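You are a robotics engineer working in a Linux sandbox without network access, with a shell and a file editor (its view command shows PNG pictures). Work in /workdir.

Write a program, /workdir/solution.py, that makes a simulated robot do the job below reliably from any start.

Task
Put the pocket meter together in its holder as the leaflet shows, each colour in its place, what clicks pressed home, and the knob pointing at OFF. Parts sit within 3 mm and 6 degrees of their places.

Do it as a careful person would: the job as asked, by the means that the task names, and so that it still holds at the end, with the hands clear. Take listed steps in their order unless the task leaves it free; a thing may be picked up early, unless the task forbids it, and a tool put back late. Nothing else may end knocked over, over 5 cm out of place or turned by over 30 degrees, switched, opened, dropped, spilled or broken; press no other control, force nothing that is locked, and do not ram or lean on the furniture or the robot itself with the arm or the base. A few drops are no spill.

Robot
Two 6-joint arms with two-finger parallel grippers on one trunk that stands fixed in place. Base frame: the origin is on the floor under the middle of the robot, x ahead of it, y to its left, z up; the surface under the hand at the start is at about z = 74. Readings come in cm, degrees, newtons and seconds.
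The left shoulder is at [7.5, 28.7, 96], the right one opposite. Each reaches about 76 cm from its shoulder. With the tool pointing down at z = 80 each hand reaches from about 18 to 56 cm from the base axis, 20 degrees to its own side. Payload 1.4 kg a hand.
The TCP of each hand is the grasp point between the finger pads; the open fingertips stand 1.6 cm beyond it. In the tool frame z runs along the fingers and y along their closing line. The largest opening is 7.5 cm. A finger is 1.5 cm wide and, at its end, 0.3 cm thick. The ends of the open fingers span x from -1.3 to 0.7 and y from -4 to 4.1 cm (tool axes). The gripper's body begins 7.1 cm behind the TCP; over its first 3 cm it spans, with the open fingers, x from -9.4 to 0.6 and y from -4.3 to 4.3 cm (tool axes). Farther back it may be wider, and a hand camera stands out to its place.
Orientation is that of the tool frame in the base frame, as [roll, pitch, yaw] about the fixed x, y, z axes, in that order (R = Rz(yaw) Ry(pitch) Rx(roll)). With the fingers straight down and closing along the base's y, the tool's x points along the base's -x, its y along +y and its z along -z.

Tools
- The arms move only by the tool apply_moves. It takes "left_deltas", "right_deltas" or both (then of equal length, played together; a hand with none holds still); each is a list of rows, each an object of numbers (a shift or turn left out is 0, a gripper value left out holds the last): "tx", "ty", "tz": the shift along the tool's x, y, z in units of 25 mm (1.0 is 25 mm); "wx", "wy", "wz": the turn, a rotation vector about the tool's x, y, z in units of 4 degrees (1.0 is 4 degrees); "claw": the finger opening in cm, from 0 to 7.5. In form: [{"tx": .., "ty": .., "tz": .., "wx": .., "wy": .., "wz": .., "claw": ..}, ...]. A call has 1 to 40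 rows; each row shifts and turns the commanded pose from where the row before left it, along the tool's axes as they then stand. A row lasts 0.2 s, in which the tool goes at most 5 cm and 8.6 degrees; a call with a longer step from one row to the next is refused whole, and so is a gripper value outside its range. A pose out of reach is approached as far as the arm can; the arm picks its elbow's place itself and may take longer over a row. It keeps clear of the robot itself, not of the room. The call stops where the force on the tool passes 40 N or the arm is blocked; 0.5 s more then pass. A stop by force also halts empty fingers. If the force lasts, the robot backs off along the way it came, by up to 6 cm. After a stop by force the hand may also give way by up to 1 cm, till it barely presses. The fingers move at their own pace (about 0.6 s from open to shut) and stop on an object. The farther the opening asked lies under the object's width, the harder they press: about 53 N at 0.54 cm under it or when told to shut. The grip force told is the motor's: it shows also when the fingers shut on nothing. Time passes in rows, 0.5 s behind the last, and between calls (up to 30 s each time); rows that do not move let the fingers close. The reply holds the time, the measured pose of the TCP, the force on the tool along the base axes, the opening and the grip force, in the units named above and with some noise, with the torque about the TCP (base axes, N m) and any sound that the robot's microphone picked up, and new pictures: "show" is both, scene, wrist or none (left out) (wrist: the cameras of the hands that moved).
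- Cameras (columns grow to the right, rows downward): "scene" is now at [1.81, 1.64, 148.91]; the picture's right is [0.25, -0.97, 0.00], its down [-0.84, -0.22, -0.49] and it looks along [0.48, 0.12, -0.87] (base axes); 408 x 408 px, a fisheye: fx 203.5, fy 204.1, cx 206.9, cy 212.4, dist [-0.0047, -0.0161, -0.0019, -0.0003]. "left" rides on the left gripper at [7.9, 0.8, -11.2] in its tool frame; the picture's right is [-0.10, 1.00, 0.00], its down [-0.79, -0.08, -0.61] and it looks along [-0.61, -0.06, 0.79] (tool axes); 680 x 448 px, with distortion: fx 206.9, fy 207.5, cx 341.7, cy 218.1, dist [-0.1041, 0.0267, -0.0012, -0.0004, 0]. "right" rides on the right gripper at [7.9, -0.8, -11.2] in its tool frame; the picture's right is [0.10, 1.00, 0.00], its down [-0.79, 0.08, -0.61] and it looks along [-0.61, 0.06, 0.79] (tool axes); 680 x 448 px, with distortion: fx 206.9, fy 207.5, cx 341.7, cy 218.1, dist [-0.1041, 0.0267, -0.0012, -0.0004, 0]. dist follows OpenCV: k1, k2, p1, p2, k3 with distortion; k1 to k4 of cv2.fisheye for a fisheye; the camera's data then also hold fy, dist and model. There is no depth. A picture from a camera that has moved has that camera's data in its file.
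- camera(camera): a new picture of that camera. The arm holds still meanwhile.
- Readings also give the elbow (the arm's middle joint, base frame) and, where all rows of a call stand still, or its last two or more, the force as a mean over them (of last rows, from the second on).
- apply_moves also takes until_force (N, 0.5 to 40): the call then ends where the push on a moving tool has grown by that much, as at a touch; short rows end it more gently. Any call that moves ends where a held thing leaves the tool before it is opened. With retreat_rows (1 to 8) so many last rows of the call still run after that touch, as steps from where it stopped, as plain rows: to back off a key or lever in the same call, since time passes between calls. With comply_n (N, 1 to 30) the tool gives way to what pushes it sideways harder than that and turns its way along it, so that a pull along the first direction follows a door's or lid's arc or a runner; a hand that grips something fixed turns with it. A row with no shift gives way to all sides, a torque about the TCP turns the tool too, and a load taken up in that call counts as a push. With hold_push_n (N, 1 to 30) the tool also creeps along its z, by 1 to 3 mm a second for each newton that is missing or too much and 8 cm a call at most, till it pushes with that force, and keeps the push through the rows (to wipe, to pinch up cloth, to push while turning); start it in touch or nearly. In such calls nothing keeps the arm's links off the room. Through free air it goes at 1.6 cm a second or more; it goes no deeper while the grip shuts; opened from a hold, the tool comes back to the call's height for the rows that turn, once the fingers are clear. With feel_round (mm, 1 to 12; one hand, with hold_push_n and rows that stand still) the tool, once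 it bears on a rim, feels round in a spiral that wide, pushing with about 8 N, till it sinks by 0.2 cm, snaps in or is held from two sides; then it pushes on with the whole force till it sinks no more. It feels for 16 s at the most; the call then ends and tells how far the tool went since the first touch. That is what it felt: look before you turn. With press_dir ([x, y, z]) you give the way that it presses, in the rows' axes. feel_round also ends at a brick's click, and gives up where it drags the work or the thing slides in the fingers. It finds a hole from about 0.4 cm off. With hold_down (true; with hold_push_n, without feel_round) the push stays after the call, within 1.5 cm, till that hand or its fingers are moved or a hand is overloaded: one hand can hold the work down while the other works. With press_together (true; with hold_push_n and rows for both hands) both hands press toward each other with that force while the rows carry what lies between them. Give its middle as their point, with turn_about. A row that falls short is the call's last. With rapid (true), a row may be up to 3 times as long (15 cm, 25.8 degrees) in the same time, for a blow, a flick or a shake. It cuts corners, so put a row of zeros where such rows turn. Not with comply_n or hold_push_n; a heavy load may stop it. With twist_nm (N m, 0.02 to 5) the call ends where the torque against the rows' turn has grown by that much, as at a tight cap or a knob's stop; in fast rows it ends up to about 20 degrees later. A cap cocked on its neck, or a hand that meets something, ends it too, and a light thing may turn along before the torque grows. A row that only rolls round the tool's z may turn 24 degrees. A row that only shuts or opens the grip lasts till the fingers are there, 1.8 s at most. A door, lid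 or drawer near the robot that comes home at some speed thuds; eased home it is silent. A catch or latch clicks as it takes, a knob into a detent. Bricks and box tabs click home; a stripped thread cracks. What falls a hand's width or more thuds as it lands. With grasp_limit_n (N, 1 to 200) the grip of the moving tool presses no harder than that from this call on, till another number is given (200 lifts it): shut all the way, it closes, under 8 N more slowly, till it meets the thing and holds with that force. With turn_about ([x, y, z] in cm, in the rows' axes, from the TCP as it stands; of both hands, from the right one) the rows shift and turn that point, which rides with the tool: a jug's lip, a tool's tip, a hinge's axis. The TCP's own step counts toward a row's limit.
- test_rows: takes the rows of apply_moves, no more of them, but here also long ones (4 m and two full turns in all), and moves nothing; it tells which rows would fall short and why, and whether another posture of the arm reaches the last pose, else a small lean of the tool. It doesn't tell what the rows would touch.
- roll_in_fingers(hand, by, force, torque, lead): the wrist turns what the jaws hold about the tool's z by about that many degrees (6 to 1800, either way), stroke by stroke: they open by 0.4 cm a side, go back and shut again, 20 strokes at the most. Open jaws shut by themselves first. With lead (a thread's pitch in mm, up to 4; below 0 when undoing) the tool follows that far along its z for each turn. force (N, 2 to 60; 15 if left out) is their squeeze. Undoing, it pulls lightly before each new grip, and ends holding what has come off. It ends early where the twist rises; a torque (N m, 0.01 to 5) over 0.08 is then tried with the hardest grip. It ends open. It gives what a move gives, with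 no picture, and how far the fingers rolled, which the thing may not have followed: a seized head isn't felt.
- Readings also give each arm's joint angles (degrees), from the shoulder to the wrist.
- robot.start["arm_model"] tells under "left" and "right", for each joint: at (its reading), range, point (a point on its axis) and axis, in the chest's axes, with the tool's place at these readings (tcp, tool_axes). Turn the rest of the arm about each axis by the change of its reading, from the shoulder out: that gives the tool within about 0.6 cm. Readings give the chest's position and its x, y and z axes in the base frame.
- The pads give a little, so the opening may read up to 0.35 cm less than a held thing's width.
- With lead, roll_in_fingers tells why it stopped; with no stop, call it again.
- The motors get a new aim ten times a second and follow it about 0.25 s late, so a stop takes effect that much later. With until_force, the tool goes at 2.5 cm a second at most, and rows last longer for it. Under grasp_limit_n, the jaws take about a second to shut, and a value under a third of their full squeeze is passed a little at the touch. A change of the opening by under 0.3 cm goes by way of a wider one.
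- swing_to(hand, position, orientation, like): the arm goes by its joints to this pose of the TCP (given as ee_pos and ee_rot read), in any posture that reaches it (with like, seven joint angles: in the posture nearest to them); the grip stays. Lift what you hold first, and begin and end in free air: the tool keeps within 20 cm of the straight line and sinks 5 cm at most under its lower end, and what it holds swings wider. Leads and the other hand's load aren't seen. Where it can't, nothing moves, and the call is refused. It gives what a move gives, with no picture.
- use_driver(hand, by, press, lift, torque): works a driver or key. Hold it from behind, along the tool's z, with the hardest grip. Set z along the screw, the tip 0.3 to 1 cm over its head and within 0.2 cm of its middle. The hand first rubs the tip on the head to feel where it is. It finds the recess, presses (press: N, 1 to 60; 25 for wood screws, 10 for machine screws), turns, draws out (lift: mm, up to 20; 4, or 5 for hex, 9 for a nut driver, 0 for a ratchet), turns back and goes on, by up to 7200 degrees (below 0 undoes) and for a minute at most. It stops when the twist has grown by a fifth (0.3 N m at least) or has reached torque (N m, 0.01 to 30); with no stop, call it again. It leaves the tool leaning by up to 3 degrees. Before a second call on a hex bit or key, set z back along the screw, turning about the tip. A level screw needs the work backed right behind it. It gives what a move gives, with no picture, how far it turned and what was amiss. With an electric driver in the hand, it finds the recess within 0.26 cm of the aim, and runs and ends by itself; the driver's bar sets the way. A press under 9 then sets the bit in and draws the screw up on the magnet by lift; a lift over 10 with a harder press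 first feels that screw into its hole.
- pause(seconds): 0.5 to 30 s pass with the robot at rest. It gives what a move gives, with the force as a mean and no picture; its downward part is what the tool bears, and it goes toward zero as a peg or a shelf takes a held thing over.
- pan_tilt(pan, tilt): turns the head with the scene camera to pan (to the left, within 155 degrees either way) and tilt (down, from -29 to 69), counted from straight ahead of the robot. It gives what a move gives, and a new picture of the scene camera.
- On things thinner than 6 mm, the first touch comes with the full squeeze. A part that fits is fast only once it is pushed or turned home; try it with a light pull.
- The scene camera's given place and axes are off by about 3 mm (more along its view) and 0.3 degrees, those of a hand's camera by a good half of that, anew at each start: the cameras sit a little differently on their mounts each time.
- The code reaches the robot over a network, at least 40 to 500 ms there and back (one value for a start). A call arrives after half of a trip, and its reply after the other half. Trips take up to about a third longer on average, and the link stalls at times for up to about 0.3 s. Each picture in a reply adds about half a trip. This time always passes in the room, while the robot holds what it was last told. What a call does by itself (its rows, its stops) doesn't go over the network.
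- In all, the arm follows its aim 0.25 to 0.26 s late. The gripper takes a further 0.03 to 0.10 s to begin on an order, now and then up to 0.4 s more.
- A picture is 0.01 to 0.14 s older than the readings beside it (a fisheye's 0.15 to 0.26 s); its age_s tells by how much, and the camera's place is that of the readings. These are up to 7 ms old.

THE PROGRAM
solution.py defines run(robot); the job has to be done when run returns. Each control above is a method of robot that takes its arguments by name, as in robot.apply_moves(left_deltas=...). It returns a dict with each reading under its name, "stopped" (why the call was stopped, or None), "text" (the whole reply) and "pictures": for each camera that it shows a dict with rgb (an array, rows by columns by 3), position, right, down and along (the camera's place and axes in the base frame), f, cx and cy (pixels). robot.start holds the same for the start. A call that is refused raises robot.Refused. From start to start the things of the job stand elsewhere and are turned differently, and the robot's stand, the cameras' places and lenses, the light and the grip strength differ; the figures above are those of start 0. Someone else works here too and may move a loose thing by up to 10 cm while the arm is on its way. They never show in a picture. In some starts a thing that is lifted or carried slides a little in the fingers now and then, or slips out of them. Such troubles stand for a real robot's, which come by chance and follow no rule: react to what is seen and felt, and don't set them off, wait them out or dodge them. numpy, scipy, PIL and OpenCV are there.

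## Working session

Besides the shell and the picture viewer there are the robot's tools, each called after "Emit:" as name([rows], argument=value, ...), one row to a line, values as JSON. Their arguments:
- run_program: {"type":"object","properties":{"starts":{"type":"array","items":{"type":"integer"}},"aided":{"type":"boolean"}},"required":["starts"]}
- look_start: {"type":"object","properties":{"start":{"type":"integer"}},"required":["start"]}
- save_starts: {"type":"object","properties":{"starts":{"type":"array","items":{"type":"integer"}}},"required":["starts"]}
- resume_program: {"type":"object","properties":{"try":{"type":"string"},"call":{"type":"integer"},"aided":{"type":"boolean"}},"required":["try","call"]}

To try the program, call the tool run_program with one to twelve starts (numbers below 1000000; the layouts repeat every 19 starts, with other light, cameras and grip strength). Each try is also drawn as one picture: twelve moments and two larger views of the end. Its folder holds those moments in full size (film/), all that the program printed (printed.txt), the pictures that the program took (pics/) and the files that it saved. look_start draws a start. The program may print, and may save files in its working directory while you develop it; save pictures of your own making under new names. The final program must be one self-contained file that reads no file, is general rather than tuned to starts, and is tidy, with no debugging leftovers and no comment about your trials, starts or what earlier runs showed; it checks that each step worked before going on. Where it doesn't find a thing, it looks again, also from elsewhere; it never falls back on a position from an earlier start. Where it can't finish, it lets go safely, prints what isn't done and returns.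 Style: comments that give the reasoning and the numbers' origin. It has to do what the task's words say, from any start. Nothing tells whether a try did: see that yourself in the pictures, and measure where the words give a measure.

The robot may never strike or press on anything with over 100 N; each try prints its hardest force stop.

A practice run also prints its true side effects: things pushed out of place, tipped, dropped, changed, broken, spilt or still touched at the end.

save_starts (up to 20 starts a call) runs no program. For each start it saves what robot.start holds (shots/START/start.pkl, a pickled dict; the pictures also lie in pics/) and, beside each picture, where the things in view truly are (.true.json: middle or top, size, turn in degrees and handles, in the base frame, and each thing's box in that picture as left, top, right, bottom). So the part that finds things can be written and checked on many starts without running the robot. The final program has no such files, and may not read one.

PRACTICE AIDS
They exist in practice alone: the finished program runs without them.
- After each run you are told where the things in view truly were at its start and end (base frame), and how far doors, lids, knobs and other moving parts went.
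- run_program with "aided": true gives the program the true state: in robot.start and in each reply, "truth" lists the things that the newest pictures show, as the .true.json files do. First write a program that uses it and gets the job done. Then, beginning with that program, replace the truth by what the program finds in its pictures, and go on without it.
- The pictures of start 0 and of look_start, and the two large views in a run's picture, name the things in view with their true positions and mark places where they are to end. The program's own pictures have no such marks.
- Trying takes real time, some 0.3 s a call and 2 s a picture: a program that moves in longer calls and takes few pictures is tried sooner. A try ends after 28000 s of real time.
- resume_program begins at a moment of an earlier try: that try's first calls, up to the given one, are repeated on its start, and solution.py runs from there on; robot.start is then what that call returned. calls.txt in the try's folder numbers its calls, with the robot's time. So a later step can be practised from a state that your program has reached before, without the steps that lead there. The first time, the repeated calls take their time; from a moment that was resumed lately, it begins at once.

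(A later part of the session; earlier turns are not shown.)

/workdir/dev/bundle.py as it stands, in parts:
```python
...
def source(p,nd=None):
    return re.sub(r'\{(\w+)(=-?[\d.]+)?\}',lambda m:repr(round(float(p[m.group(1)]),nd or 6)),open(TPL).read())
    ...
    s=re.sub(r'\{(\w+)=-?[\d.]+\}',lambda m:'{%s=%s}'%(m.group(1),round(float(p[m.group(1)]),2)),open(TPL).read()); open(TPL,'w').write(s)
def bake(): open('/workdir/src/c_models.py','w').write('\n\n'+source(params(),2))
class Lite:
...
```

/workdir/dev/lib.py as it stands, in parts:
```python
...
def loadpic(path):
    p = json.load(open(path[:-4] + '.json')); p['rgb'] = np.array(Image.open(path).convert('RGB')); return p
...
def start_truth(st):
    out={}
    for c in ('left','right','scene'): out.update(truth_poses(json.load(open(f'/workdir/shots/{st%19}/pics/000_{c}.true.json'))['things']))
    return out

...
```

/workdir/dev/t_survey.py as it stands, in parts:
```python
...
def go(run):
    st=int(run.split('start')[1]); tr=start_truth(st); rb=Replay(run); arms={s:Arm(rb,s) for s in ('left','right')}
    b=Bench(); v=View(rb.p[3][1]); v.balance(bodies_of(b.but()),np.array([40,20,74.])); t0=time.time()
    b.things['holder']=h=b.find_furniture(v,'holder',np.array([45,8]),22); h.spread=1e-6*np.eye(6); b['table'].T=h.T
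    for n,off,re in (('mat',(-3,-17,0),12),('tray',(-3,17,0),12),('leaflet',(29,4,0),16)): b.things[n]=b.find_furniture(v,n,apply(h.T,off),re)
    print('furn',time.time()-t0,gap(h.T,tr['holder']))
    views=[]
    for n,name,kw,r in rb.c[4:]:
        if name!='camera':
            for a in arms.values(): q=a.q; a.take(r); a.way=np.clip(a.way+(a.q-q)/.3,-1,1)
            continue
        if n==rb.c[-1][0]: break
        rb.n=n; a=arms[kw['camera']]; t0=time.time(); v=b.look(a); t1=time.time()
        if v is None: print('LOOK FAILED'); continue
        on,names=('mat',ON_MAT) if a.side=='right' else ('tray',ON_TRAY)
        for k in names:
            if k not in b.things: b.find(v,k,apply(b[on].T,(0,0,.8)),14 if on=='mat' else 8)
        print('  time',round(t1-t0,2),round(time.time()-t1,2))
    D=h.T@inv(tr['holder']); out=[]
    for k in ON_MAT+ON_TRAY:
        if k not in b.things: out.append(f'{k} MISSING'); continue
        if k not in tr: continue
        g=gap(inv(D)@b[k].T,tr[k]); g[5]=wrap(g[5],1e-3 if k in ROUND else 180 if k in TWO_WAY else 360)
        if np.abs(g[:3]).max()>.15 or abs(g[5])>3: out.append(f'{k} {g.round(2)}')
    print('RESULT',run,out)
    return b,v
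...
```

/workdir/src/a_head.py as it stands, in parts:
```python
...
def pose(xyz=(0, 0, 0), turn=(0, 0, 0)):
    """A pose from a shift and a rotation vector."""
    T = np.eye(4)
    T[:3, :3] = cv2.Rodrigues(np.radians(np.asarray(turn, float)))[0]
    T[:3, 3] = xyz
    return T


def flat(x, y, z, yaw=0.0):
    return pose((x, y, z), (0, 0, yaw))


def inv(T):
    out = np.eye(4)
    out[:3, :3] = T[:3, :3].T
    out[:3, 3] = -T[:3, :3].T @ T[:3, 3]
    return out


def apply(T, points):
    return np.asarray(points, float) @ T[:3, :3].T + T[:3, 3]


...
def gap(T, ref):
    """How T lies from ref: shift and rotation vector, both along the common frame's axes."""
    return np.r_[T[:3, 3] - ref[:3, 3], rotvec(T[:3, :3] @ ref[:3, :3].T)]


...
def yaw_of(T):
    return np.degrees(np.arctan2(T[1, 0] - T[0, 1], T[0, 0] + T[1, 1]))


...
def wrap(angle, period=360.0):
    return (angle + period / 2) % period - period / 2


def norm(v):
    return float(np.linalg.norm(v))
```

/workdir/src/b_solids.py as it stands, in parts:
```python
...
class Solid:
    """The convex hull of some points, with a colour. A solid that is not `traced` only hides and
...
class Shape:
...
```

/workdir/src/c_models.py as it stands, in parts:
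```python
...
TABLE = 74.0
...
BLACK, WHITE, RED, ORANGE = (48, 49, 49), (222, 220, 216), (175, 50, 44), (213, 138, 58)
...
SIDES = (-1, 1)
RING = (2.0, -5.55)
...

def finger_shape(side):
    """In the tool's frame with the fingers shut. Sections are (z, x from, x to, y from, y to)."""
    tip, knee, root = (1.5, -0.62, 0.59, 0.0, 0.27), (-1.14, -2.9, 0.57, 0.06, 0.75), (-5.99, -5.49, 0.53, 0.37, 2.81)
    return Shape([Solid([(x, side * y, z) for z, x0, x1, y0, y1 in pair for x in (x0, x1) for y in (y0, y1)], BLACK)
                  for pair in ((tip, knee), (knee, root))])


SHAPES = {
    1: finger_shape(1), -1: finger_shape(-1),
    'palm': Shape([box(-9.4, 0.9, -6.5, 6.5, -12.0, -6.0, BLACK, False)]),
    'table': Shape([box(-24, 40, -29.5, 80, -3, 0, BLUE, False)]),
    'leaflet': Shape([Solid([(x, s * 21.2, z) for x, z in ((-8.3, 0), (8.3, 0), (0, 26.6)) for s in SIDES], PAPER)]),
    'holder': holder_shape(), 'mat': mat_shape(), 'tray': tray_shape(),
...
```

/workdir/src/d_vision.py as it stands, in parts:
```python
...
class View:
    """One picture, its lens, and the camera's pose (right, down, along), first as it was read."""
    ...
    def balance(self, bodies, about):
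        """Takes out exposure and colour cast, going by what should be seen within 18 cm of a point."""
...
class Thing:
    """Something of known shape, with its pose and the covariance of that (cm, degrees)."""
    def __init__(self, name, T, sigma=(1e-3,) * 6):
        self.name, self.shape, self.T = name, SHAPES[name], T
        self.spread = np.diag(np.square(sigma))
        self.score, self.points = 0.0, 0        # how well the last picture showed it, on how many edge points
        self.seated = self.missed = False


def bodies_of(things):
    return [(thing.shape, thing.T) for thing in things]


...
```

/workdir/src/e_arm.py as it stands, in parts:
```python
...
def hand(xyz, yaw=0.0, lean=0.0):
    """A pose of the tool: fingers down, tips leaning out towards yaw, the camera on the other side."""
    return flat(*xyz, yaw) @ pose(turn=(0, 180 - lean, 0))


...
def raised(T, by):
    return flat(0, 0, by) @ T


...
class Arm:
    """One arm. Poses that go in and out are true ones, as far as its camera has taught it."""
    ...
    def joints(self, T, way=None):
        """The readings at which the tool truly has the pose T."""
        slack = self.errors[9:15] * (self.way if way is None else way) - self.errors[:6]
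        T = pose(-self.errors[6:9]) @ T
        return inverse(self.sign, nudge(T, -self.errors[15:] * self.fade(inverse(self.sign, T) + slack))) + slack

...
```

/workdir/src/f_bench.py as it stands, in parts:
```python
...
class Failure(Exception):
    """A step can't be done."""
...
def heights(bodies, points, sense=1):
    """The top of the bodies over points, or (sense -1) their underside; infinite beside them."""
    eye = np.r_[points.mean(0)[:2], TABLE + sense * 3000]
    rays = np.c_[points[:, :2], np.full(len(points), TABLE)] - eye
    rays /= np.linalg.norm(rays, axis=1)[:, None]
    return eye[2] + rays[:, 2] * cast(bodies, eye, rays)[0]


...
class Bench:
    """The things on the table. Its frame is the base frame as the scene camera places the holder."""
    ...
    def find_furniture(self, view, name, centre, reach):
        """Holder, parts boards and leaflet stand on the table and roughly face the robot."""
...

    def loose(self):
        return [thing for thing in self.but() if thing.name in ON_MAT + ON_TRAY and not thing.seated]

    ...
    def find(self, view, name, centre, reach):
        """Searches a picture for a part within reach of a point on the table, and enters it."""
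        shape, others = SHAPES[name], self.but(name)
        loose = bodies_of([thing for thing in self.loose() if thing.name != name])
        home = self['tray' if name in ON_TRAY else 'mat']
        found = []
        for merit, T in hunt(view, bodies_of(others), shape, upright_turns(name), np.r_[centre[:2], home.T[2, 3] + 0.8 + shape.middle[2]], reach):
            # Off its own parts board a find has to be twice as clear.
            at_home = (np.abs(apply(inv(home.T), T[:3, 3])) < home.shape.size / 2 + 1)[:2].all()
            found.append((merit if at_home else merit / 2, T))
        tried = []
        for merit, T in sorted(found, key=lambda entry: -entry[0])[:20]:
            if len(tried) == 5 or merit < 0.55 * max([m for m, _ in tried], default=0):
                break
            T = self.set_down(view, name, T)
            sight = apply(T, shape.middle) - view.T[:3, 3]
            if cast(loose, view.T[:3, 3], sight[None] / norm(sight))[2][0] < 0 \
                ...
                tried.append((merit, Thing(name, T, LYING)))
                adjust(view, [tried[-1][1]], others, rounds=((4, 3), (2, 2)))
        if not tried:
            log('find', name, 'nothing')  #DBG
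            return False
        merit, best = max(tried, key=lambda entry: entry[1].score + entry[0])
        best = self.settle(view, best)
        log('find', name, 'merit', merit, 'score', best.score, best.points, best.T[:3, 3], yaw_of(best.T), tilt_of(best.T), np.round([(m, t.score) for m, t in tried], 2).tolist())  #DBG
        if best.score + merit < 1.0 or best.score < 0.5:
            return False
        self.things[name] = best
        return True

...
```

```bash
cd /workdir && python - <<'E'
def sub(path, a, b):
    s=open(path).read(); assert s.count(a)==1, (path,a,s.count(a)); open(path,'w').write(s.replace(a,b))
sub('src/f_bench.py',"< home.shape.size / 2 + 1)[:2]","< home.shape.size / 2)[:2]")
sub('src/f_bench.py',"""        if best.score + merit < 1.0 or best.score < 0.5:
            return False
""","""        best.trust = best.score + merit
        if best.score < 0.5 or best.trust < max(0.9, self.trust(name)):
            return False
""")
sub('src/f_bench.py',"""    def loose(self):""","""    def trust(self, name):
        return self[name].trust if name in self.things and not self[name].missed else 0.0

    def loose(self):""")
sub('src/d_vision.py',"        self.seated = self.missed = False","        self.trust = 0.0                        # how clearly it was found: 0.9 will do, 1.2 is beyond doubt\n        self.seated = self.missed = False")
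sub('dev/t_survey.py',"if k not in b.things: b.find(","if b.trust(k)<1.2: b.find(")
E
export OMP_NUM_THREADS=1 OPENBLAS_NUM_THREADS=1; python dev/t_survey.py 012_start97 012_start99 > /tmp/s1.txt 2>&1 & python dev/t_survey.py 012_start102 012_start103 > /tmp/s2.txt 2>&1; wait; grep -h "RESULT\|Error\|FAILED\|time" /tmp/s1.txt /tmp/s2.txt | cut -c1-200
python - <<'E'
exec(open('/workdir/dev/lib.py').read())
for st in range(19):
    t=start_truth(st); print(st, len(t), 'holder',t['holder'][:2,3].round(1) if 'holder' in t else None, {k:(t[k][:2,3].round(0).astype(int).tolist(),int(yaw_of(t[k]))) for k in ('battery','knob','display') if k in t})
E
```

```text
  time 1.81 13.52
  time 1.22 2.04
  time 1.34 3.92
  time 1.42 3.91
  time 1.79 5.75
  time 0.84 0.0
RESULT 012_start97 ['display [-0.1  -0.06  0.51  6.98 13.11 -1.98]']
  time 1.74 13.66
  time 0.87 4.3
  time 1.31 3.48
  time 1.26 3.04
  time 1.74 5.67
  time 0.77 0.0
RESULT 012_start99 ['knob [ -0.02  -0.57   1.04 -29.82   3.25   3.84]']
  time 1.8 12.08
  time 0.85 4.81
  time 1.28 3.33
  time 1.35 3.37
  time 1.78 6.07
  time 0.88 0.0
RESULT 012_start102 ['display [-0.22  0.05  0.14  2.26  1.14  2.31]']
  time 1.62 8.98
  time 0.79 7.07
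  time 1.2 3.18
  time 1.33 2.86
  time 1.79 5.25
  time 0.87 0.0
RESULT 012_start103 []
0 14 holder [48.5  8. ] {'battery': ([45, -4], 23), 'knob': ([50, -15], 3), 'display': ([55, -3], 148)}
1 14 holder [43.5  3. ] {'battery': ([48, -8], 158), 'knob': ([32, -18], 45), 'display': ([46, -18], -6)}
2 14 holder [38.5  8. ] {'battery': ([46, -5], -2), 'knob': ([39, -9], -36), 'display': ([42, -16], 111)}
3 14 holder [38.5 13. ] {'battery': ([43, 0], 149), 'knob': ([44, -9], 2), 'display': ([52, -11], 100)}
4 14 holder [38.5 13. ] {'battery': ([42, -1], 0), 'knob': ([36, -8], 125), 'display': ([43, -12], 126)}
5 14 holder [53.5 13. ] {'battery': ([56, -3], 90), 'knob': ([52, -10], -1), 'display': ([58, -13], -77)}
6 14 holder [38.5 13. ] {'battery': ([49, 2], 8), 'knob': ([44, -9], 8), 'display': ([50, -8], 8)}
7 14 holder [48.5  3. ] {'battery': ([50, -7], 3), 'knob': ([44, -18], 3), 'display': ([51, -15], 69)}
8 14 holder [53.5  8. ] {'battery': ([50, -4], 4), 'knob': ([34, -15], 169), 'display': ([51, -10], -17)}
9 14 holder [53.5 18. ] {'battery': ([52, 5], -6), 'knob': ([42, 0], 93), 'display': ([50, -5], 41)}
10 11 holder [48.5  3. ] {'battery': ([60, -10], 47), 'knob': ([52, -16], 79), 'display': ([60, -16], 100)}
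11 14 holder [48.5 -2. ] {'battery': ([57, -14], -7), 'knob': ([46, -17], -149), 'display': ([51, -26], -167)}
12 14 holder [38.5  8. ] {'battery': ([46, -1], 179), 'knob': ([39, -8], 125), 'display': ([48, -8], -171)}
13 14 holder [48.5  8. ] {'battery': ([58, -3], -10), 'knob': ([53, -2], 91), 'display': ([59, -9], -48)}
14 14 holder [43.5  8. ] {'battery': ([43, -6], -62), 'knob': ([36, -14], 3), 'display': ([36, -9], 88)}
15 13 holder [48.5 13. ] {'battery': ([48, 5], 131), 'knob': ([40, -5], -125), 'display': ([40, -10], -64)}
16 14 holder [38.5  8. ] {'battery': ([44, -4], -137), 'knob': ([38, -2], 157), 'display': ([46, -10], -93)}
17 12 holder [48.5  3. ] {'battery': ([58, -5], -4), 'knob': ([51, -12], -170), 'display': ([58, -14], 130)}
18 14 holder [43.5  8. ] {'battery': ([46, -5], -10), 'knob': ([38, -14], -10), 'display': ([44, -12], -98)}
```

```bash
cd /workdir && python - <<'E'
def sub(path, a, b):
    s=open(path).read(); assert s.count(a)==1, (path,a,s.count(a)); open(path,'w').write(s.replace(a,b))
sub('src/c_models.py','''def finger_shape(side):
    """In the tool's frame with the fingers shut. Sections are (z, x from, x to, y from, y to)."""
    tip, knee, root = (1.5, -0.62, 0.59, 0.0, 0.27), (-1.14, -2.9, 0.57, 0.06, 0.75), (-5.99, -5.49, 0.53, 0.37, 2.81)
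    return Shape([Solid([(x, side * y, z) for z, x0, x1, y0, y1 in pair for x in (x0, x1) for y in (y0, y1)], BLACK)
                  for pair in ((tip, knee), (knee, root))])
''','''# A shut finger's sections at tip, knee and root, in the tool's frame: z, x from, x to, y from, y to.
FINGER = np.array([(1.5, -0.62, 0.59, 0.0, 0.27), (-1.14, -2.9, 0.57, 0.06, 0.75), (-5.99, -5.49, 0.53, 0.37, 2.81)])


def finger_shape(side):
    return Shape([Solid([(x, side * y, z) for z, x0, x1, y0, y1 in pair for x in (x0, x1) for y in (y0, y1)], BLACK)
                  for pair in (FINGER[:2], FINGER[1:])])
''')
E
cat > src/g_plan.py <<'E'


# ---------------------------------------------------------------- where each part belongs, and how it is held

class Part:
    """base, seat: the thing that it goes on, and where on that
    entry: how far above its seat it first meets something that it must fit
    point, depth: its spot between the pads, and how far the fingertips reach below that
    widths: its width for each yaw of the hand that has faces to grip"""

    def __init__(self, base, seat, entry, point, depth, widths):
        self.base, self.seat, self.entry = base, pose(seat), entry
        self.point, self.depth, self.widths = point, depth, widths


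def all_round(diameter):
    return dict.fromkeys(range(0, 360, 15), diameter)


# In the leaflet's order, with its colours and sides.
PARTS = {
    'battery': Part('holder', (-3.0, 0, 0.81), 2.25, (0, 0, 1.25), 0.55, {90: 2.62, 270: 2.62}),
    'board': Part('holder', (0, 0, 2.62), 0.45, (0.6, 0, 0.7), 0.4, all_round(0.68)),
    'white fuse': Part('board', (-3.39, 1.3, 0.56), 0.5, (0, 0, 0.31), 0.3, {0: 0.6, 180: 0.6}),
    'orange fuse': Part('board', (-3.39, -1.3, 0.56), 0.5, (0, 0, 0.31), 0.3, {0: 0.6, 180: 0.6}),
    'white button': Part('board', (6.6, 1.3, 0.95), 0.56, (0, 0, 0.85), 0.45, all_round(1.08)),
    'black button': Part('board', (6.6, -1.3, 0.95), 0.56, (0, 0, 0.85), 0.45, all_round(1.08)),
    'rotor': Part('board', (0.6, 0, 0.18), 0.95, (0, 0, 0.97), 0.42, all_round(1.55)),
    'display': Part('board', (4.2, 0, 0.16), 0.35, (0, 0, 0.95), 0.35, {0: 4.4, 90: 2.4, 180: 4.4, 270: 2.4}),
    'front shell': Part('holder', (0, 0, 2.8), 0.85, (0, 0, 1.2), 0.6, {0: 6.0, 180: 6.0}),
    'knob': Part('front shell', (0.58, 0, 1.15), 0.65, (0, 0, 1.7), 0.42, {0: 0.9, 90: 2.8, 180: 0.9, 270: 2.8}),
    'black collar': Part('front shell', (-6.6, 1.3, 1.8), 0.62, (0, 0, 0.65), 0.35, all_round(1.56)),
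    'red collar': Part('front shell', (-6.6, -1.3, 1.8), 0.62, (0, 0, 0.65), 0.35, all_round(1.56)),
}
LEANS = (-24, -12, 0, 8, 16, 24, 30, 36)
TRAVEL = TABLE + 7.5        # the finished meter, the tallest thing in the way, stands 6.1 high
MARGINS, MARGIN_COSTS = (0, 0.08, 0.16, 0.24, 0.32), (np.inf, 20, 8, 3, 1, 0)
FINGER_POINTS = np.array([(x, y, z) for a, b, count in ((0, 1, 14), (1, 2, 8))
                          for z, x0, x1, y0, y1 in np.linspace(FINGER[a], FINGER[b], count)
                          for x in np.linspace(x0, x1, 9) for y in (y0, y1)])
# Corners of the gripper's body, the camera and the wrist.
HAND_POINTS = np.array([(x, s * y, z) for s in SIDES for x, y, z in
                        ((-9.4, 5.0, -6.5), (0.9, 5.0, -6.5), (-9.4, 6.5, -12), (10.5, 3.0, -9.5), (-9.4, 4.5, -22))])


def grip_pose(part, yaw, lean):
    """The tool's pose in the part's frame. The more it leans, the nearer the part lies to the
    fingertips' lower corner, so that the pads still cover it."""
    x = 0.008 * lean
    drop = (0.6 - abs(x)) * abs(np.sin(np.radians(lean)))
    return hand(part.point, yaw, lean) @ pose((-x, 0, (part.depth - drop) / np.cos(np.radians(lean)) - FINGER[0, 0]))


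def symmetries(name):
    return range(0, 360, 15 if name in ROUND else 180 if name in TWO_WAY else 360)


def aloft(T, bodies):
    """The tool's pose raised so that hand and load clear all on the table."""
    return raised(T, max(0, TRAVEL - min(apply(T @ own, shape.points)[:, 2].min() for shape, own in bodies)))


class Site:
    """The surroundings of a part's pose, as heights along the part's own upright."""
    CELL, HALF = 0.08, 80

    def __init__(self, bench, name, T):
        self.T, self.name, self.leaflet = T, name, bench.things.get('leaflet')
        level = flat(0, 0, TABLE) @ inv(T)
        bodies = [(thing.shape, level @ thing.T) for thing in bench.things.values() if thing.name != name]
        steps = self.CELL * np.arange(-self.HALF, self.HALF + 1)
        points = np.stack(np.meshgrid(steps, steps, [0], indexing='ij'), -1).reshape(-1, 3)
        top = np.maximum(heights(bodies, points) - TABLE, -9).reshape(len(steps), -1)
        self.reliefs = [cv2.dilate(top, cv2.getStructuringElement(cv2.MORPH_ELLIPSE, (2 * round(m / self.CELL) + 1,) * 2))
                        + min(m, 0.1) for m in MARGINS]

    def squeeze(self, H, width):
        """The cost of having the fingers, so far open, at the pose H in the part's frame."""
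        points = apply(H, np.vstack([(FINGER_POINTS + (0, width / 2, 0)) * (1, side, 1) for side in SIDES]))
        i, j = (points[:, :2] / self.CELL + self.HALF).round().astype(int).clip(0, 2 * self.HALF).T
        return MARGIN_COSTS[sum((points[:, 2] > relief[i, j]).all() for relief in self.reliefs)]

    def strain(self, arm, H):
        """The cost of the arm's posture: it likes room to its joints' limits and a straight wrist."""
        T = self.T @ H
        room = arm.room(T)
        if room < 3:
            return np.inf
        room = min(room, arm.room(aloft(T, [(SHAPES[self.name], inv(H))])) + 2)
        corners = apply(T, HAND_POINTS)
        if room < 3 or corners[:, 2].min() < TRAVEL - 1.5 or self.leaflet and outside(self.leaflet, corners) < 1.0:
            return np.inf
        q = arm.joints(T)
        return (max(0, 14 - room) / 4) ** 2 + (q[5] / 70) ** 2 + ((q[4] - 90) / 25) ** 2


def outside(thing, points):
    """How far the nearest of some points lies outside a convex thing, at least."""
    planes = thing.shape.solids[0].planes
    return (apply(inv(thing.T), points) @ planes[:, :3].T + planes[:, 3]).max(1).min()


class Plan:
    """The cheapest way for one arm to take a part at one site and to put it down at another.
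    H is the tool's pose in the part's frame; spin turns a symmetric part against the second site."""

    def __init__(self, arms, source, target):
        name = source.name
        part = PARTS[name]
        self.cost = np.inf
        for arm, lean in itertools.product(arms, LEANS):
            grips = {yaw: grip_pose(part, yaw, lean) for yaw in part.widths}
            # At about 12 degrees of lean the wrist stands right over the fingertips.
            putting = {yaw: target.strain(arm, H) + ((lean - 12) / 12) ** 2 for yaw, H in grips.items()}
            putting = {yaw: cost + target.squeeze(grips[yaw], part.widths[yaw] + 0.2)
                       for yaw, cost in putting.items() if cost < self.cost}
            for yaw, H in grips.items():
                cost, spin = min((putting.get((yaw + spin) % 360, np.inf), spin) for spin in symmetries(name))
                if cost < self.cost:
                    cost += source.strain(arm, H)
                for spare, price in ((1.0, 0), (0.7, 1), (0.4, 4)) * (cost < self.cost):
                    total = cost + price + source.squeeze(H, part.widths[yaw] + spare)
                    if total < self.cost:
                        self.cost, self.arm, self.H, self.spin = total, arm, H, spin
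                        self.width, self.opening = part.widths[yaw], part.widths[yaw] + spare
                        self.info = (arm.side, round(total, 1), 'yaw', round(yaw_of(source.T) + yaw) % 360, (yaw + spin) % 360, 'lean', lean, spare)  #DBG
E
cat > dev/t_plan.py <<'E'
exec(open('/workdir/dev/lib.py').read())
import time
log=lambda *a:None
class Fake:
    def __init__(s,st): s.start=pickle.load(open(f'/workdir/shots/{st}/start.pkl','rb'))
def world(st):
    t=start_truth(st); b=Bench(); h=t['holder']; b['table'].T=h
    for c in ('left','right','scene'):
        for x in json.load(open(f'/workdir/shots/{st}/pics/000_{c}.true.json'))['things']:
            if x['name']=='parts board': t['mat' if max(x['size'])>21.5 else 'tray']=flat(*x['centre'][:2],74,wrap(x['yaw']+90,180))
    for k,T in t.items(): b.things[k]=Thing(k,T)
    b.things['leaflet']=Thing('leaflet',h@flat(21,4,0))
    return b
if __name__=='__main__':
  arms=[Arm(Fake(0),s) for s in('left','right')]
  for st in map(int,sys.argv[1:]):
    b=world(st); out=[]; t0=time.time()
    for n,p in PARTS.items():
        S=b[p.base].T@p.seat
        if n in b.things:
            pl=Plan(arms,Site(b,n,b[n].T),Site(b,n,S))
            out.append(f"{n[:7]}:"+(f"{pl.info[0][0]}{pl.info[1]}/{pl.info[6]}" if pl.cost<1e9 else 'NONE'))
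        b.things[n]=Thing(n,S)
    print(st,round(time.time()-t0),' '.join(out))
E
export OMP_NUM_THREADS=1 OPENBLAS_NUM_THREADS=1; python dev/t_plan.py 0 1 2 3 4 5 6 7 8 9 > /tmp/s1.txt 2>&1 & python dev/t_plan.py 10 11 12 13 14 15 16 17 18 > /tmp/s2.txt 2>&1; wait; cat /tmp/s1.txt /tmp/s2.txt
```

```text
Traceback (most recent call last):
  File "/workdir/dev/t_plan.py", line 21, in <module>
    pl=Plan(arms,Site(b,n,b[n].T),Site(b,n,S))
  File "/workdir/src/g_plan.py", line 121, in __init__
    for spare, price in ((1.0, 0), (0.7, 1), (0.4, 4)) * (cost < self.cost):
                        ~~~~~~~~~~~~~~~~~~~~~~~~~~~~~~~^~~~~~~~~~~~~~~~~~~~
TypeError: can't multiply sequence by non-int of type 'numpy.bool'
Traceback (most recent call last):
  File "/workdir/dev/t_plan.py", line 21, in <module>
    pl=Plan(arms,Site(b,n,b[n].T),Site(b,n,S))
  File "/workdir/src/g_plan.py", line 121, in __init__
    for spare, price in ((1.0, 0), (0.7, 1), (0.4, 4)) * (cost < self.cost):
                        ~~~~~~~~~~~~~~~~~~~~~~~~~~~~~~~^~~~~~~~~~~~~~~~~~~~
TypeError: can't multiply sequence by non-int of type 'numpy.bool'
```

```bash
cd /workdir && python - <<'E'
def sub(path, a, b):
    s=open(path).read(); assert s.count(a)==1, (path,a,s.count(a)); open(path,'w').write(s.replace(a,b))
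sub('src/g_plan.py',"((1.0, 0), (0.7, 1), (0.4, 4)) * (cost < self.cost):","((1.0, 0), (0.7, 1), (0.4, 4)) if cost < self.cost else ():")
E
export OMP_NUM_THREADS=1 OPENBLAS_NUM_THREADS=1; python dev/t_plan.py 0 1 2 3 4 5 6 7 8 9 > /tmp/s1.txt 2>&1 & python dev/t_plan.py 10 11 12 13 14 15 16 17 18 > /tmp/s2.txt 2>&1; wait; cat /tmp/s1.txt /tmp/s2.txt
```

```text
0 7 battery:l1.4/16 board:l0.1/8 white f:r5.5/24 orange :r5.4/24 white b:l0.1/16 black b:l1.0/24 rotor:r2.3/24 display:NONE front s:l0.3/8 knob:r3.7/30 black c:r1.0/24 red col:r0.1/16
1 7 battery:NONE board:l0.2/8 white f:r21.0/8 orange :l21.0/8 white b:l1.0/24 black b:l0.1/16 rotor:r0.1/16 display:r1.4/16 front s:l0.4/8 knob:r0.8/16 black c:r0.1/8 red col:l0.1/16
2 7 battery:r1.1/8 board:l0.1/8 white f:l21.7/0 orange :l21.7/0 white b:r1.0/24 black b:l0.1/16 rotor:r0.1/16 display:r4.7/24 front s:l0.4/8 knob:l0.5/16 black c:r0.1/8 red col:l0.1/8
3 7 battery:l2.8/8 board:l0.3/8 white f:l5.5/24 orange :l5.5/24 white b:l0.1/16 black b:l0.1/16 rotor:r1.1/24 display:NONE front s:l0.4/8 knob:l2.3/24 black c:r0.1/16 red col:NONE
4 7 battery:r1.2/16 board:l0.1/8 white f:l30.4/0 orange :NONE white b:l0.1/16 black b:l0.1/16 rotor:l0.1/8 display:l1.3/24 front s:l0.3/8 knob:r4.9/24 black c:l0.1/8 red col:r0.1/8
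5 6 battery:NONE board:l0.2/16 white f:l5.0/24 orange :l4.9/24 white b:l1.0/24 black b:l1.0/24 rotor:l0.1/16 display:NONE front s:l0.3/16 knob:NONE black c:l0.1/16 red col:l1.0/24
6 7 battery:NONE board:l0.2/8 white f:l5.9/24 orange :r6.1/24 white b:l0.1/16 black b:l0.2/16 rotor:l0.1/16 display:NONE front s:l0.4/8 knob:r2.4/24 black c:r0.1/16 red col:r0.1/8
7 7 battery:r2.1/16 board:l0.1/16 white f:r5.3/24 orange :r5.4/24 white b:NONE black b:l1.0/24 rotor:l0.1/16 display:NONE front s:l0.5/16 knob:r1.8/24 black c:r0.1/8 red col:r0.1/16
8 6 battery:l5.7/30 board:l0.1/16 white f:l5.7/24 orange :l5.6/24 white b:l8.2/24 black b:NONE rotor:l0.1/16 display:NONE front s:l0.3/16 knob:NONE black c:l1.0/24 red col:l0.1/8
9 6 battery:l4.9/24 board:l0.2/8 white f:l4.7/24 orange :l4.6/24 white b:l1.0/24 black b:l1.0/24 rotor:l0.1/8 display:NONE front s:l0.2/8 knob:l1.7/8 black c:l0.1/8 red col:l1.0/24
10 4 battery:NONE board:l0.1/16 white f:r5.0/24 orange :r5.1/24 rotor:r1.0/24 display:NONE front s:l0.6/16 knob:r3.2/24 black c:r0.1/8
11 7 battery:r5.8/24 board:l0.4/16 white f:r5.1/24 orange :r5.1/24 white b:r1.1/24 black b:r1.0/24 rotor:r0.1/16 display:r15.2/24 front s:l1.4/16 knob:r2.7/16 black c:r0.1/8 red col:r0.1/16
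12 8 battery:NONE board:l0.2/8 white f:l21.9/0 orange :r21.8/0 white b:l0.1/16 black b:l0.1/16 rotor:r0.1/16 display:r2.1/24 front s:l0.4/8 knob:l2.2/8 black c:r0.1/8 red col:r0.1/8
13 6 battery:NONE board:l0.3/8 white f:l5.3/24 orange :l5.3/24 white b:l0.1/16 black b:l1.0/24 rotor:l0.1/8 display:NONE front s:l0.4/8 knob:l5.1/30 black c:r0.1/16 red col:r0.1/16
14 7 battery:r0.7/16 board:l0.1/8 white f:l25.5/0 orange :l27.6/0 white b:l0.1/16 black b:r1.8/24 rotor:l0.1/8 display:l0.6/8 front s:l0.4/8 knob:l1.8/16 black c:l0.1/8 red col:r0.1/16
15 6 battery:l2.1/8 board:l0.2/8 white f:l9.3/16 orange :l9.2/16 white b:l0.1/16 rotor:l1.0/24 display:l0.3/16 front s:l0.3/8 knob:l1.5/8 black c:l0.1/8 red col:l0.1/16
16 7 battery:r1.8/8 board:l0.2/8 white f:l26.3/0 orange :l28.3/0 white b:l0.1/16 black b:l0.1/16 rotor:r0.1/16 display:r2.0/16 front s:l0.4/8 knob:l4.2/0 black c:r0.1/8 red col:r0.1/8
17 6 battery:NONE board:l0.1/16 white f:r5.3/24 white b:NONE rotor:l1.0/24 display:NONE front s:l0.5/16 knob:r8.7/24 black c:r0.2/16 red col:r0.1/16
18 7 battery:r1.3/16 board:l0.2/8 white f:l21.5/0 orange :l20.7/8 white b:l0.1/16 black b:l0.1/16 rotor:l0.1/8 display:l18.3/24 front s:l0.4/8 knob:l2.3/24 black c:r0.1/8 red col:l0.1/8
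```

```bash
cd /workdir && cat > /tmp/v.py <<'E'
exec(open('/workdir/dev/t_plan.py').read().replace("if __name__=='__main__'","if 0"))
arms=[Arm(Fake(0),s) for s in('left','right')]
for st,name in ((0,'display'),(6,'battery'),(7,'white button'),(3,'red collar'),(4,'orange fuse'),(5,'knob')):
    b=world(st)
    for n,p in PARTS.items():
        S=b[p.base].T@p.seat
        if n==name: break
        b.things[n]=Thing(n,S)
    A,B=Site(b,n,b[n].T),Site(b,n,S); print(st,name,b[n].T[:3,3].round(1),round(yaw_of(b[n].T)),S[:3,3])
    for yaw in list(p.widths)[::max(1,len(p.widths)//4)]:
        for nm,site,sp in (('src',A,.4),('tgt',B,.2)):
            print(' ',yaw,nm,'squeeze',[site.squeeze(grip_pose(p,yaw,l),p.widths[yaw]+sp) for l in LEANS],*[(a.side[0],[int(a.room(site.T@grip_pose(p,yaw,l))) for l in LEANS]) for a in arms])
E
python /tmp/v.py | sed 's/, / /g'
```

```text
0 display [54.9 -2.6 74.8] 148 [52.7   8.   76.78]
  0 src squeeze [0 0 0 0 0 0 0 0] ('l' [-60 -60 -60 -60 -60 -60 -60 -60]) ('r' [8 6 -14 -14 -14 -14 -14 -14])
  0 tgt squeeze [0 0 0 0 0 0 0 0] ('l' [-14 -14 -14 3 30 46 55 64]) ('r' [-14 -14 -14 -14 -14 -14 -14 14])
  90 src squeeze [0 0 0 0 0 0 0 0] ('l' [-14 -14 -14 -14 -14 -14 -14 -14]) ('r' [-29 -29 -30 -32 -34 -36 -38 -40])
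  90 tgt squeeze [20 20 20 8 8 8 20 20] ('l' [13 10 7 4 -2 -14 -14 -15]) ('r' [-14 -14 -14 -14 -14 -14 -14 -14])
  180 src squeeze [8 0 0 0 0 0 0 0] ('l' [-14 -14 -14 -14 -14 5 27 40]) ('r' [-14 -14 -14 -14 -14 -5 10 19])
  180 tgt squeeze [0 0 0 0 0 0 0 0] ('l' [-32 -32 -34 -36 -37 -40 -41 -43]) ('r' [-17 -18 -20 -21 -24 -27 -29 -32])
  270 src squeeze [0 0 0 0 0 0 0 0] ('l' [-14 -14 -14 -14 -14 -14 -14 -14]) ('r' [-14 -14 -14 -14 -14 22 36 46])
  270 tgt squeeze [20 20 20 8 8 8 20 20] ('l' [-14 -14 -14 9 21 30 35 40]) ('r' [-4 -14 -14 -14 -14 -15 -18 -21])
6 battery [49.   1.7 74.8] 8 [35.5  13.   74.81]
  90 src squeeze [0 0 0 0 1 20 inf inf] ('l' [-5 -6 -9 -11 -14 -18 -21 -24]) ('r' [-14 -14 -14 -14 9 22 29 35])
  90 tgt squeeze [inf 20 0 0 0 0 0 0] ('l' [15 10 4 0 -3 -8 -12 -16]) ('r' [-14 -14 -14 0 26 42 51 59])
  270 src squeeze [inf inf inf 0 0 0 0 0] ('l' [-14 -14 -14 10 28 40 47 54]) ('r' [9 7 3 0 -14 -14 -14 -14])
  270 tgt squeeze [inf 20 0 0 0 0 0 0] ('l' [31 42 52 58 55 51 48 46]) ('r' [-21 -22 -24 -26 -28 -31 -33 -36])
7 white button [ 39.7 -20.2  74.8] 105 [55.1   4.3  77.57]
  0 src squeeze [0 0 0 0 0 0 0 0] ('l' [-40 -40 -41 -42 -43 -45 -46 -48]) ('r' [48 42 36 32 28 23 20 16])
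  0 tgt squeeze [0 0 0 0 0 0 0 0] ('l' [-14 -14 -14 -14 -14 24 38 48]) ('r' [-14 -14 -14 -14 -14 -14 -2 20])
  90 src squeeze [0 0 0 0 0 0 0 0] ('l' [-14 -14 -14 -14 -14 -14 -14 -14]) ('r' [-60 -60 -60 -60 -60 -60 -61 -61])
  90 tgt squeeze [0 0 0 0 0 0 0 0] ('l' [9 7 -14 -14 -14 -14 -14 -16]) ('r' [-14 -14 -14 -14 -14 -14 -14 -14])
  180 src squeeze [0 0 0 0 0 0 0 0] ('l' [-14 -14 -14 -14 -14 -14 9 28]) ('r' [45 39 33 29 25 21 17 13])
  180 tgt squeeze [0 0 0 0 0 0 0 0] ('l' [-30 -30 -32 -33 -35 -37 -39 -41]) ('r' [-22 -22 -24 -26 -28 -31 -33 -35])
  270 src squeeze [inf 1 0 0 0 0 0 0] ('l' [-14 -14 -14 -14 -14 -14 -14 -14]) ('r' [11 30 48 60 54 45 38 32])
  270 tgt squeeze [0 0 0 0 0 0 0 0] ('l' [-14 -14 -14 -14 -14 -1 12 20]) ('r' [0 -14 -14 -14 -14 -14 -14 -18])
3 red collar [51.9  3.5 74.8] 143 [31.9 11.7 78.6]
  0 src squeeze [inf inf inf inf inf inf inf inf] ('l' [-53 -53 -54 -54 -55 -55 -56 -56]) ('r' [-14 -14 -14 -14 -14 -14 -14 -14])
  0 tgt squeeze [0 0 0 0 0 0 0 0] ('l' [19 33 47 55 49 -1 -1 -1]) ('r' [-14 -14 12 26 35 -1 -1 -1])
  90 src squeeze [inf inf inf inf inf inf inf inf] ('l' [1 6 5 1 -14 -14 -14 -14]) ('r' [-42 -42 -43 -44 -45 -47 -48 -49])
  90 tgt squeeze [0 0 0 0 0 0 0 0] ('l' [11 5 0 -4 -9 -14 -18 -22]) ('r' [-14 -14 -9 24 41 53 62 67])
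  180 src squeeze [inf inf inf inf inf inf inf inf] ('l' [-14 -14 -14 -14 24 43 54 63]) ('r' [-14 -14 -14 -14 -14 -14 -14 -14])
  180 tgt squeeze [0 0 0 0 0 0 0 0] ('l' [-13 -17 -21 -24 -28 -32 -34 -37]) ('r' [6 4 0 -2 -5 -9 -15 -20])
  270 src squeeze [inf inf inf inf inf inf inf inf] ('l' [-14 -14 -14 -2 3 6 7 6]) ('r' [-14 -14 -14 -14 -14 21 36 47])
  270 tgt squeeze [0 0 0 0 0 0 0 0] ('l' [26 37 48 54 51 46 43 40]) ('r' [-24 -25 -27 -29 -31 -34 -36 -38])
4 orange fuse [25.4  0.7 75.6] 0 [35.11 11.7  77.18]
  0 src squeeze [0 0 1 0 0 0 0 0] ('l' [26 39 -1 -1 -1 -1 -1 -1]) ('r' [25 -1 -1 -1 -1 -1 -1 -1])
  0 tgt squeeze [inf inf 20 20 8 3 3 1] ('l' [15 31 47 56 54 47 41 36]) ('r' [-14 -14 -14 15 29 39 46 51])
  180 src squeeze [0 0 1 0 0 0 0 0] ('l' [10 6 0 -3 -7 -12 -15 -19]) ('r' [11 7 1 -1 -6 -10 -14 -18])
  180 tgt squeeze [inf inf 20 20 8 3 3 1] ('l' [-19 -21 -25 -28 -31 -34 -37 -39]) ('r' [2 0 -2 -5 -8 -14 -15 -19])
5 knob [ 52.5 -10.4  74.9] -1 [54.08 13.   77.95]
  0 src squeeze [0 0 0 0 0 0 0 0] ('l' [-14 -14 -14 -14 -14 -14 -14 -3]) ('r' [-14 -14 -14 17 37 51 60 68])
  0 tgt squeeze [0 0 0 0 0 0 0 0] ('l' [-16 -14 -14 7 32 48 58 66]) ('r' [-14 -14 -14 -14 -14 -14 -14 -14])
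  90 src squeeze [0 0 0 0 0 0 0 0] ('l' [-6 -14 -14 -14 -14 -16 -19 -22]) ('r' [-14 -14 7 20 30 36 41 44])
  90 tgt squeeze [0 0 0 0 0 0 0 0] ('l' [20 17 13 10 6 -14 -14 -14]) ('r' [-14 -14 -14 -14 -14 -14 -14 -14])
  180 src squeeze [0 0 0 0 0 0 0 0] ('l' [-16 -17 -19 -21 -23 -26 -28 -31]) ('r' [-33 -34 -35 -37 -39 -41 -42 -44])
  180 tgt squeeze [0 0 0 0 0 0 0 0] ('l' [-39 -39 -40 -41 -43 -45 -46 -47]) ('r' [-15 -15 -17 -19 -21 -24 -26 -29])
  270 src squeeze [0 0 0 0 0 0 0 0] ('l' [-14 -14 -14 -14 -14 -14 -14 -14]) ('r' [15 12 8 6 2 -10 -14 -14])
  270 tgt squeeze [0 0 0 0 0 0 0 0] ('l' [-14 -14 -3 13 22 28 32 35]) ('r' [-14 -14 -14 -14 -15 -18 -21 -23])
```

```bash
cd /workdir && python - <<'E'
s=open('src/g_plan.py').read()
s=s.replace('''    widths: its width for each yaw of the hand that has faces to grip"""

    def __init__(self, base, seat, entry, point, depth, widths):
        self.base, self.seat, self.entry = base, pose(seat), entry
        self.point, self.depth, self.widths = point, depth, widths
''','''    widths: its width for each yaw of the hand that has faces to grip
    shifts: how far along its faces the fingers may be set"""

    def __init__(self, base, seat, entry, point, depth, widths, shifts=(0,)):
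        self.base, self.seat, self.entry = base, pose(seat), entry
        self.point, self.depth, self.widths, self.shifts = point, depth, widths, shifts

    def tool(self, yaw, lean, shift):
        """The tool's pose in the part's frame. The more it leans, the nearer the part lies to the
        fingertips' lower corner, so that the pads still cover it."""
        x = 0.008 * lean
        drop = (0.6 - abs(x)) * abs(np.sin(np.radians(lean)))
        z = FINGER[0, 0] - (self.depth - drop) / np.cos(np.radians(lean))
        return flat(*self.point, yaw) @ hand((shift, 0, 0), 0, lean) @ pose((-x, 0, -z))
''')
s=s.replace("{0: 0.6, 180: 0.6})","{0: 0.6, 180: 0.6}, (0, -0.12, -0.24, -0.36))").replace("(0, 0, 0.31), 0.3,","(0, 0, 0.31), 0.27,")
a=s.index("def grip_pose"); b=s.index("def symmetries")
s=s[:a]+s[b:]
a=s.index("class Site:")
s=s[:a]+'''def outside(thing, points):
    """How far the nearest of some points lies outside a convex thing, at least."""
    planes = thing.shape.solids[0].planes
    return (apply(inv(thing.T), points) @ planes[:, :3].T + planes[:, 3]).max(1).min()


def relief(bodies, xs, ys):
    """Heights above the table over a grid."""
    points = np.stack(np.meshgrid(xs, ys, [0], indexing='ij'), -1).reshape(-1, 3)
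    return np.maximum(heights(bodies, points) - TABLE, -9).reshape(len(xs), len(ys))


def round_patch(radius):
    return cv2.getStructuringElement(cv2.MORPH_ELLIPSE, (2 * round(radius) + 1,) * 2)


class Site:
    """A pose of a part, and what it costs to have a hand on it there. The surroundings are kept
    as heights along the part's own upright, since that is the way the fingers come and go."""
    CELL, HALF = 0.08, 80

    def __init__(self, bench, name, T, entry=0.0):
        self.name, self.part, self.T, self.entry = name, PARTS[name], T, entry
        self.leaflet, self.strains, self.squeezes = bench.things.get('leaflet'), {}, {}
        level = flat(0, 0, TABLE) @ inv(T)
        steps = self.CELL * np.arange(-self.HALF, self.HALF + 1)
        top = relief([(thing.shape, level @ thing.T) for thing in bench.things.values() if thing.name != name], steps, steps)
        self.reliefs = [cv2.dilate(top, round_patch(margin / self.CELL)) + min(margin, 0.1) for margin in MARGINS]

    def cost(self, arm, grip, width):
        """For a grip (yaw, lean, shift), with the fingers so far open."""
        if (arm, grip) not in self.strains:
            self.strains[arm, grip] = self.strain(arm, self.part.tool(*grip))
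        if np.isinf(self.strains[arm, grip]):
            return np.inf
        if (grip, width) not in self.squeezes:
            self.squeezes[grip, width] = self.squeeze(self.part.tool(*grip), width)
        return self.strains[arm, grip] + self.squeezes[grip, width]

    def squeeze(self, H, width):
        points = apply(H, np.vstack([(FINGER_POINTS + (0, width / 2, 0)) * (1, side, 1) for side in SIDES]))
        i, j = (points[:, :2] / self.CELL + self.HALF).round().astype(int).clip(0, 2 * self.HALF).T
        return MARGIN_COSTS[sum((points[:, 2] > top[i, j]).all() for top in self.reliefs)]

    def strain(self, arm, H):
        """An arm likes room to its joints' limits and a straight wrist."""
        T = self.T @ H
        room = arm.room(T)
        if room < 3:
            return np.inf
        room = min(room, arm.room(aloft(T, [(SHAPES[self.name], inv(H))])) + 2)
        corners = apply(T, HAND_POINTS)
        if room < 3 or corners[:, 2].min() < TRAVEL - 2.5 or self.leaflet and outside(self.leaflet, corners) < 1.0:
            return np.inf
        q = arm.joints(T)
        return (max(0, 14 - room) / 4) ** 2 + (q[5] / 70) ** 2 + ((q[4] - 90) / 25) ** 2


class Plan:
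    """The cheapest way for one arm to take a part at one site and to put it down at another,
    where it lies turned against them by `turns`. H is the tool's pose in the part's frame."""

    def __init__(self, arms, source, target, turns=(0, 0)):
        part, self.cost, self.target = source.part, np.inf, target
        for arm, lean, shift in itertools.product(arms, LEANS, part.shifts):
            # At about 12 degrees of lean the wrist stands right over the fingertips.
            own = ((lean - 12) / 12) ** 2 + 3 * abs(shift)
            for yaw, width in part.widths.items():
                taking, spare = min((price + source.cost(arm, ((yaw + turns[0]) % 360, lean, shift), width + spare), spare)
                                    for spare, price in ((1.0, 0), (0.7, 1), (0.4, 4)))
                if own + taking >= self.cost:
                    continue
                putting, spin = min((target.cost(arm, ((yaw + turns[1] + spin) % 360, lean, shift), width + 0.2), spin)
                                    for spin in symmetries(source.name))
                if own + taking + putting < self.cost:
                    self.cost, self.arm, self.H = own + taking + putting, arm, part.tool(yaw, lean, shift)
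                    self.goal = target.T @ flat(0, 0, 0, turns[1] + spin)
                    self.width, self.opening = width, width + spare
                    self.info = (arm.side, round(self.cost, 1), 'yaw', round(yaw_of(source.T) + yaw) % 360, round(yaw_of(self.goal) + yaw) % 360, 'lean', lean, spare, shift, self.goal[:3, 3].round(1))  #DBG


def resting_places(bench, name):
    """Free level spots on the table or the parts boards, first those that both arms reach best,
    as (extra cost, site). The knob stands best in its ring; elsewhere it balances on its stem."""
    cell = 0.25
    xs, ys = np.arange(26, 56, cell), np.arange(-20, 24, cell)
    top = relief(bodies_of([thing for thing in bench.things.values() if thing.name != name]), xs, ys)
    patch = round_patch((np.hypot(*SHAPES[name].size[:2]) / 2 + 0.7) / cell)
    free = (cv2.dilate(top, patch) - cv2.erode(top, patch) < 0.05) & (top > -0.1) & (top < 0.9)
    spots = []
    for i, j in sorted(np.argwhere(free), key=lambda ij: np.hypot(xs[ij[0]] - 39, 0.7 * ys[ij[1]])):
        if len(spots) < 5 and all(np.hypot(xs[i] - x, ys[j] - y) > 5 for x, y, _ in spots):
            spots.append((xs[i], ys[j], TABLE + top[i, j]))
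    places = [(10 * (name == 'knob'), Site(bench, name, pose(spot))) for spot in spots]
    in_ring = bench['mat'].T @ pose((*RING, 0.88))
    if name == 'knob' and all(norm(gap(thing.T, in_ring)[:2]) > thing.shape.radius + 1.5
                              for thing in bench.loose() if thing.name != name):
        places.append((0, Site(bench, name, in_ring, 0.68)))
    return places


def make_plan(bench, arms, name):
    """Straight to the seat if that comes easy; else to a place where the part can be taken anew."""
    part = PARTS[name]
    source, seat = Site(bench, name, bench[name].T), Site(bench, name, bench[part.base].T @ part.seat, part.entry)
    best = Plan(arms, source, seat)
    best.final, least = True, best.cost
    if least > RELAY_COST + 2 and name in ON_MAT:
        for extra, place in resting_places(bench, name):
            for turn in range(0, symmetries(name).step, 15):
                first = Plan(arms, source, place, (0, turn))
                if first.cost + extra + RELAY_COST < least:
                    total = first.cost + extra + RELAY_COST + Plan(arms, place, seat, (turn, 0)).cost
                    if total < least:
                        best, best.final, least = first, False, total
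    best.total = least  #DBG
    if np.isinf(least):
        raise Failure('no arm can take it from where it lies')
    return best
'''
s=s.replace("MARGINS, MARGIN_COSTS","RELAY_COST = 12             # what setting a part down on the way counts for, against cramped grips\nMARGINS, MARGIN_COSTS")
open('src/g_plan.py','w').write(s)
s=open('dev/t_plan.py').read()
s=s.replace("""            pl=Plan(arms,Site(b,n,b[n].T),Site(b,n,S))
            out.append(f"{n[:7]}:"+(f"{pl.info[0][0]}{pl.info[1]}/{pl.info[6]}" if pl.cost<1e9 else 'NONE'))
        b.things[n]=Thing(n,S)""","""            try:
                for k in range(3):
                    pl=make_plan(b,arms,n)
                    if pl.cost>3 or not pl.final or k: out.append(f"{n[:7]}:{pl.info[0][0]}{pl.info[1]}/{pl.info[6]}"+('' if pl.final else f'>{pl.goal[:3,3].round().astype(int)}'))
                    if pl.final: break
                    b[n].T=pl.goal
            except Failure: out.append(n+':NONE')
        b.things[n]=Thing(n,S); b[n].seated=True""")
s=s.replace("b.things['leaflet']=Thing('leaflet',h@flat(21,4,0))","""v=View(loadpic(f'/workdir/shots/{st}/pics/000_scene.png')); v.balance(bodies_of(b.but()),np.array([40,20,74.]))
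    b.things['leaflet']=b.find_furniture(v,'leaflet',apply(h,(29,4,0)),16); print('leaflet',gap(b['leaflet'].T,h).round(1),round(b['leaflet'].score,2))""")
open('dev/t_plan.py','w').write(s)
E
export OMP_NUM_THREADS=1 OPENBLAS_NUM_THREADS=1; python dev/t_plan.py 0 1 2 3 4 5 6 7 8 9 > /tmp/s1.txt 2>&1 & python dev/t_plan.py 10 11 12 13 14 15 16 17 18 > /tmp/s2.txt 2>&1; wait; cat /tmp/s1.txt /tmp/s2.txt
```

```text
Traceback (most recent call last):
  File "/workdir/dev/t_plan.py", line 18, in <module>
    b=world(st); out=[]; t0=time.time()
  File "/workdir/dev/t_plan.py", line 13, in world
    b.things['leaflet']=b.find_furniture(v,'leaflet',apply(h,(29,4,0)),16); print('leaflet',gap(b['leaflet'].T,h).round(1),round(b['leaflet'].score,2))
                                                                                                ^^^^^^^^^^^^^^
AttributeError: 'NoneType' object has no attribute 'T'
Traceback (most recent call last):
  File "/workdir/dev/t_plan.py", line 18, in <module>
    b=world(st); out=[]; t0=time.time()
  File "/workdir/dev/t_plan.py", line 13, in world
    b.things['leaflet']=b.find_furniture(v,'leaflet',apply(h,(29,4,0)),16); print('leaflet',gap(b['leaflet'].T,h).round(1),round(b['leaflet'].score,2))
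                                                                                                ^^^^^^^^^^^^^^
AttributeError: 'NoneType' object has no attribute 'T'
```

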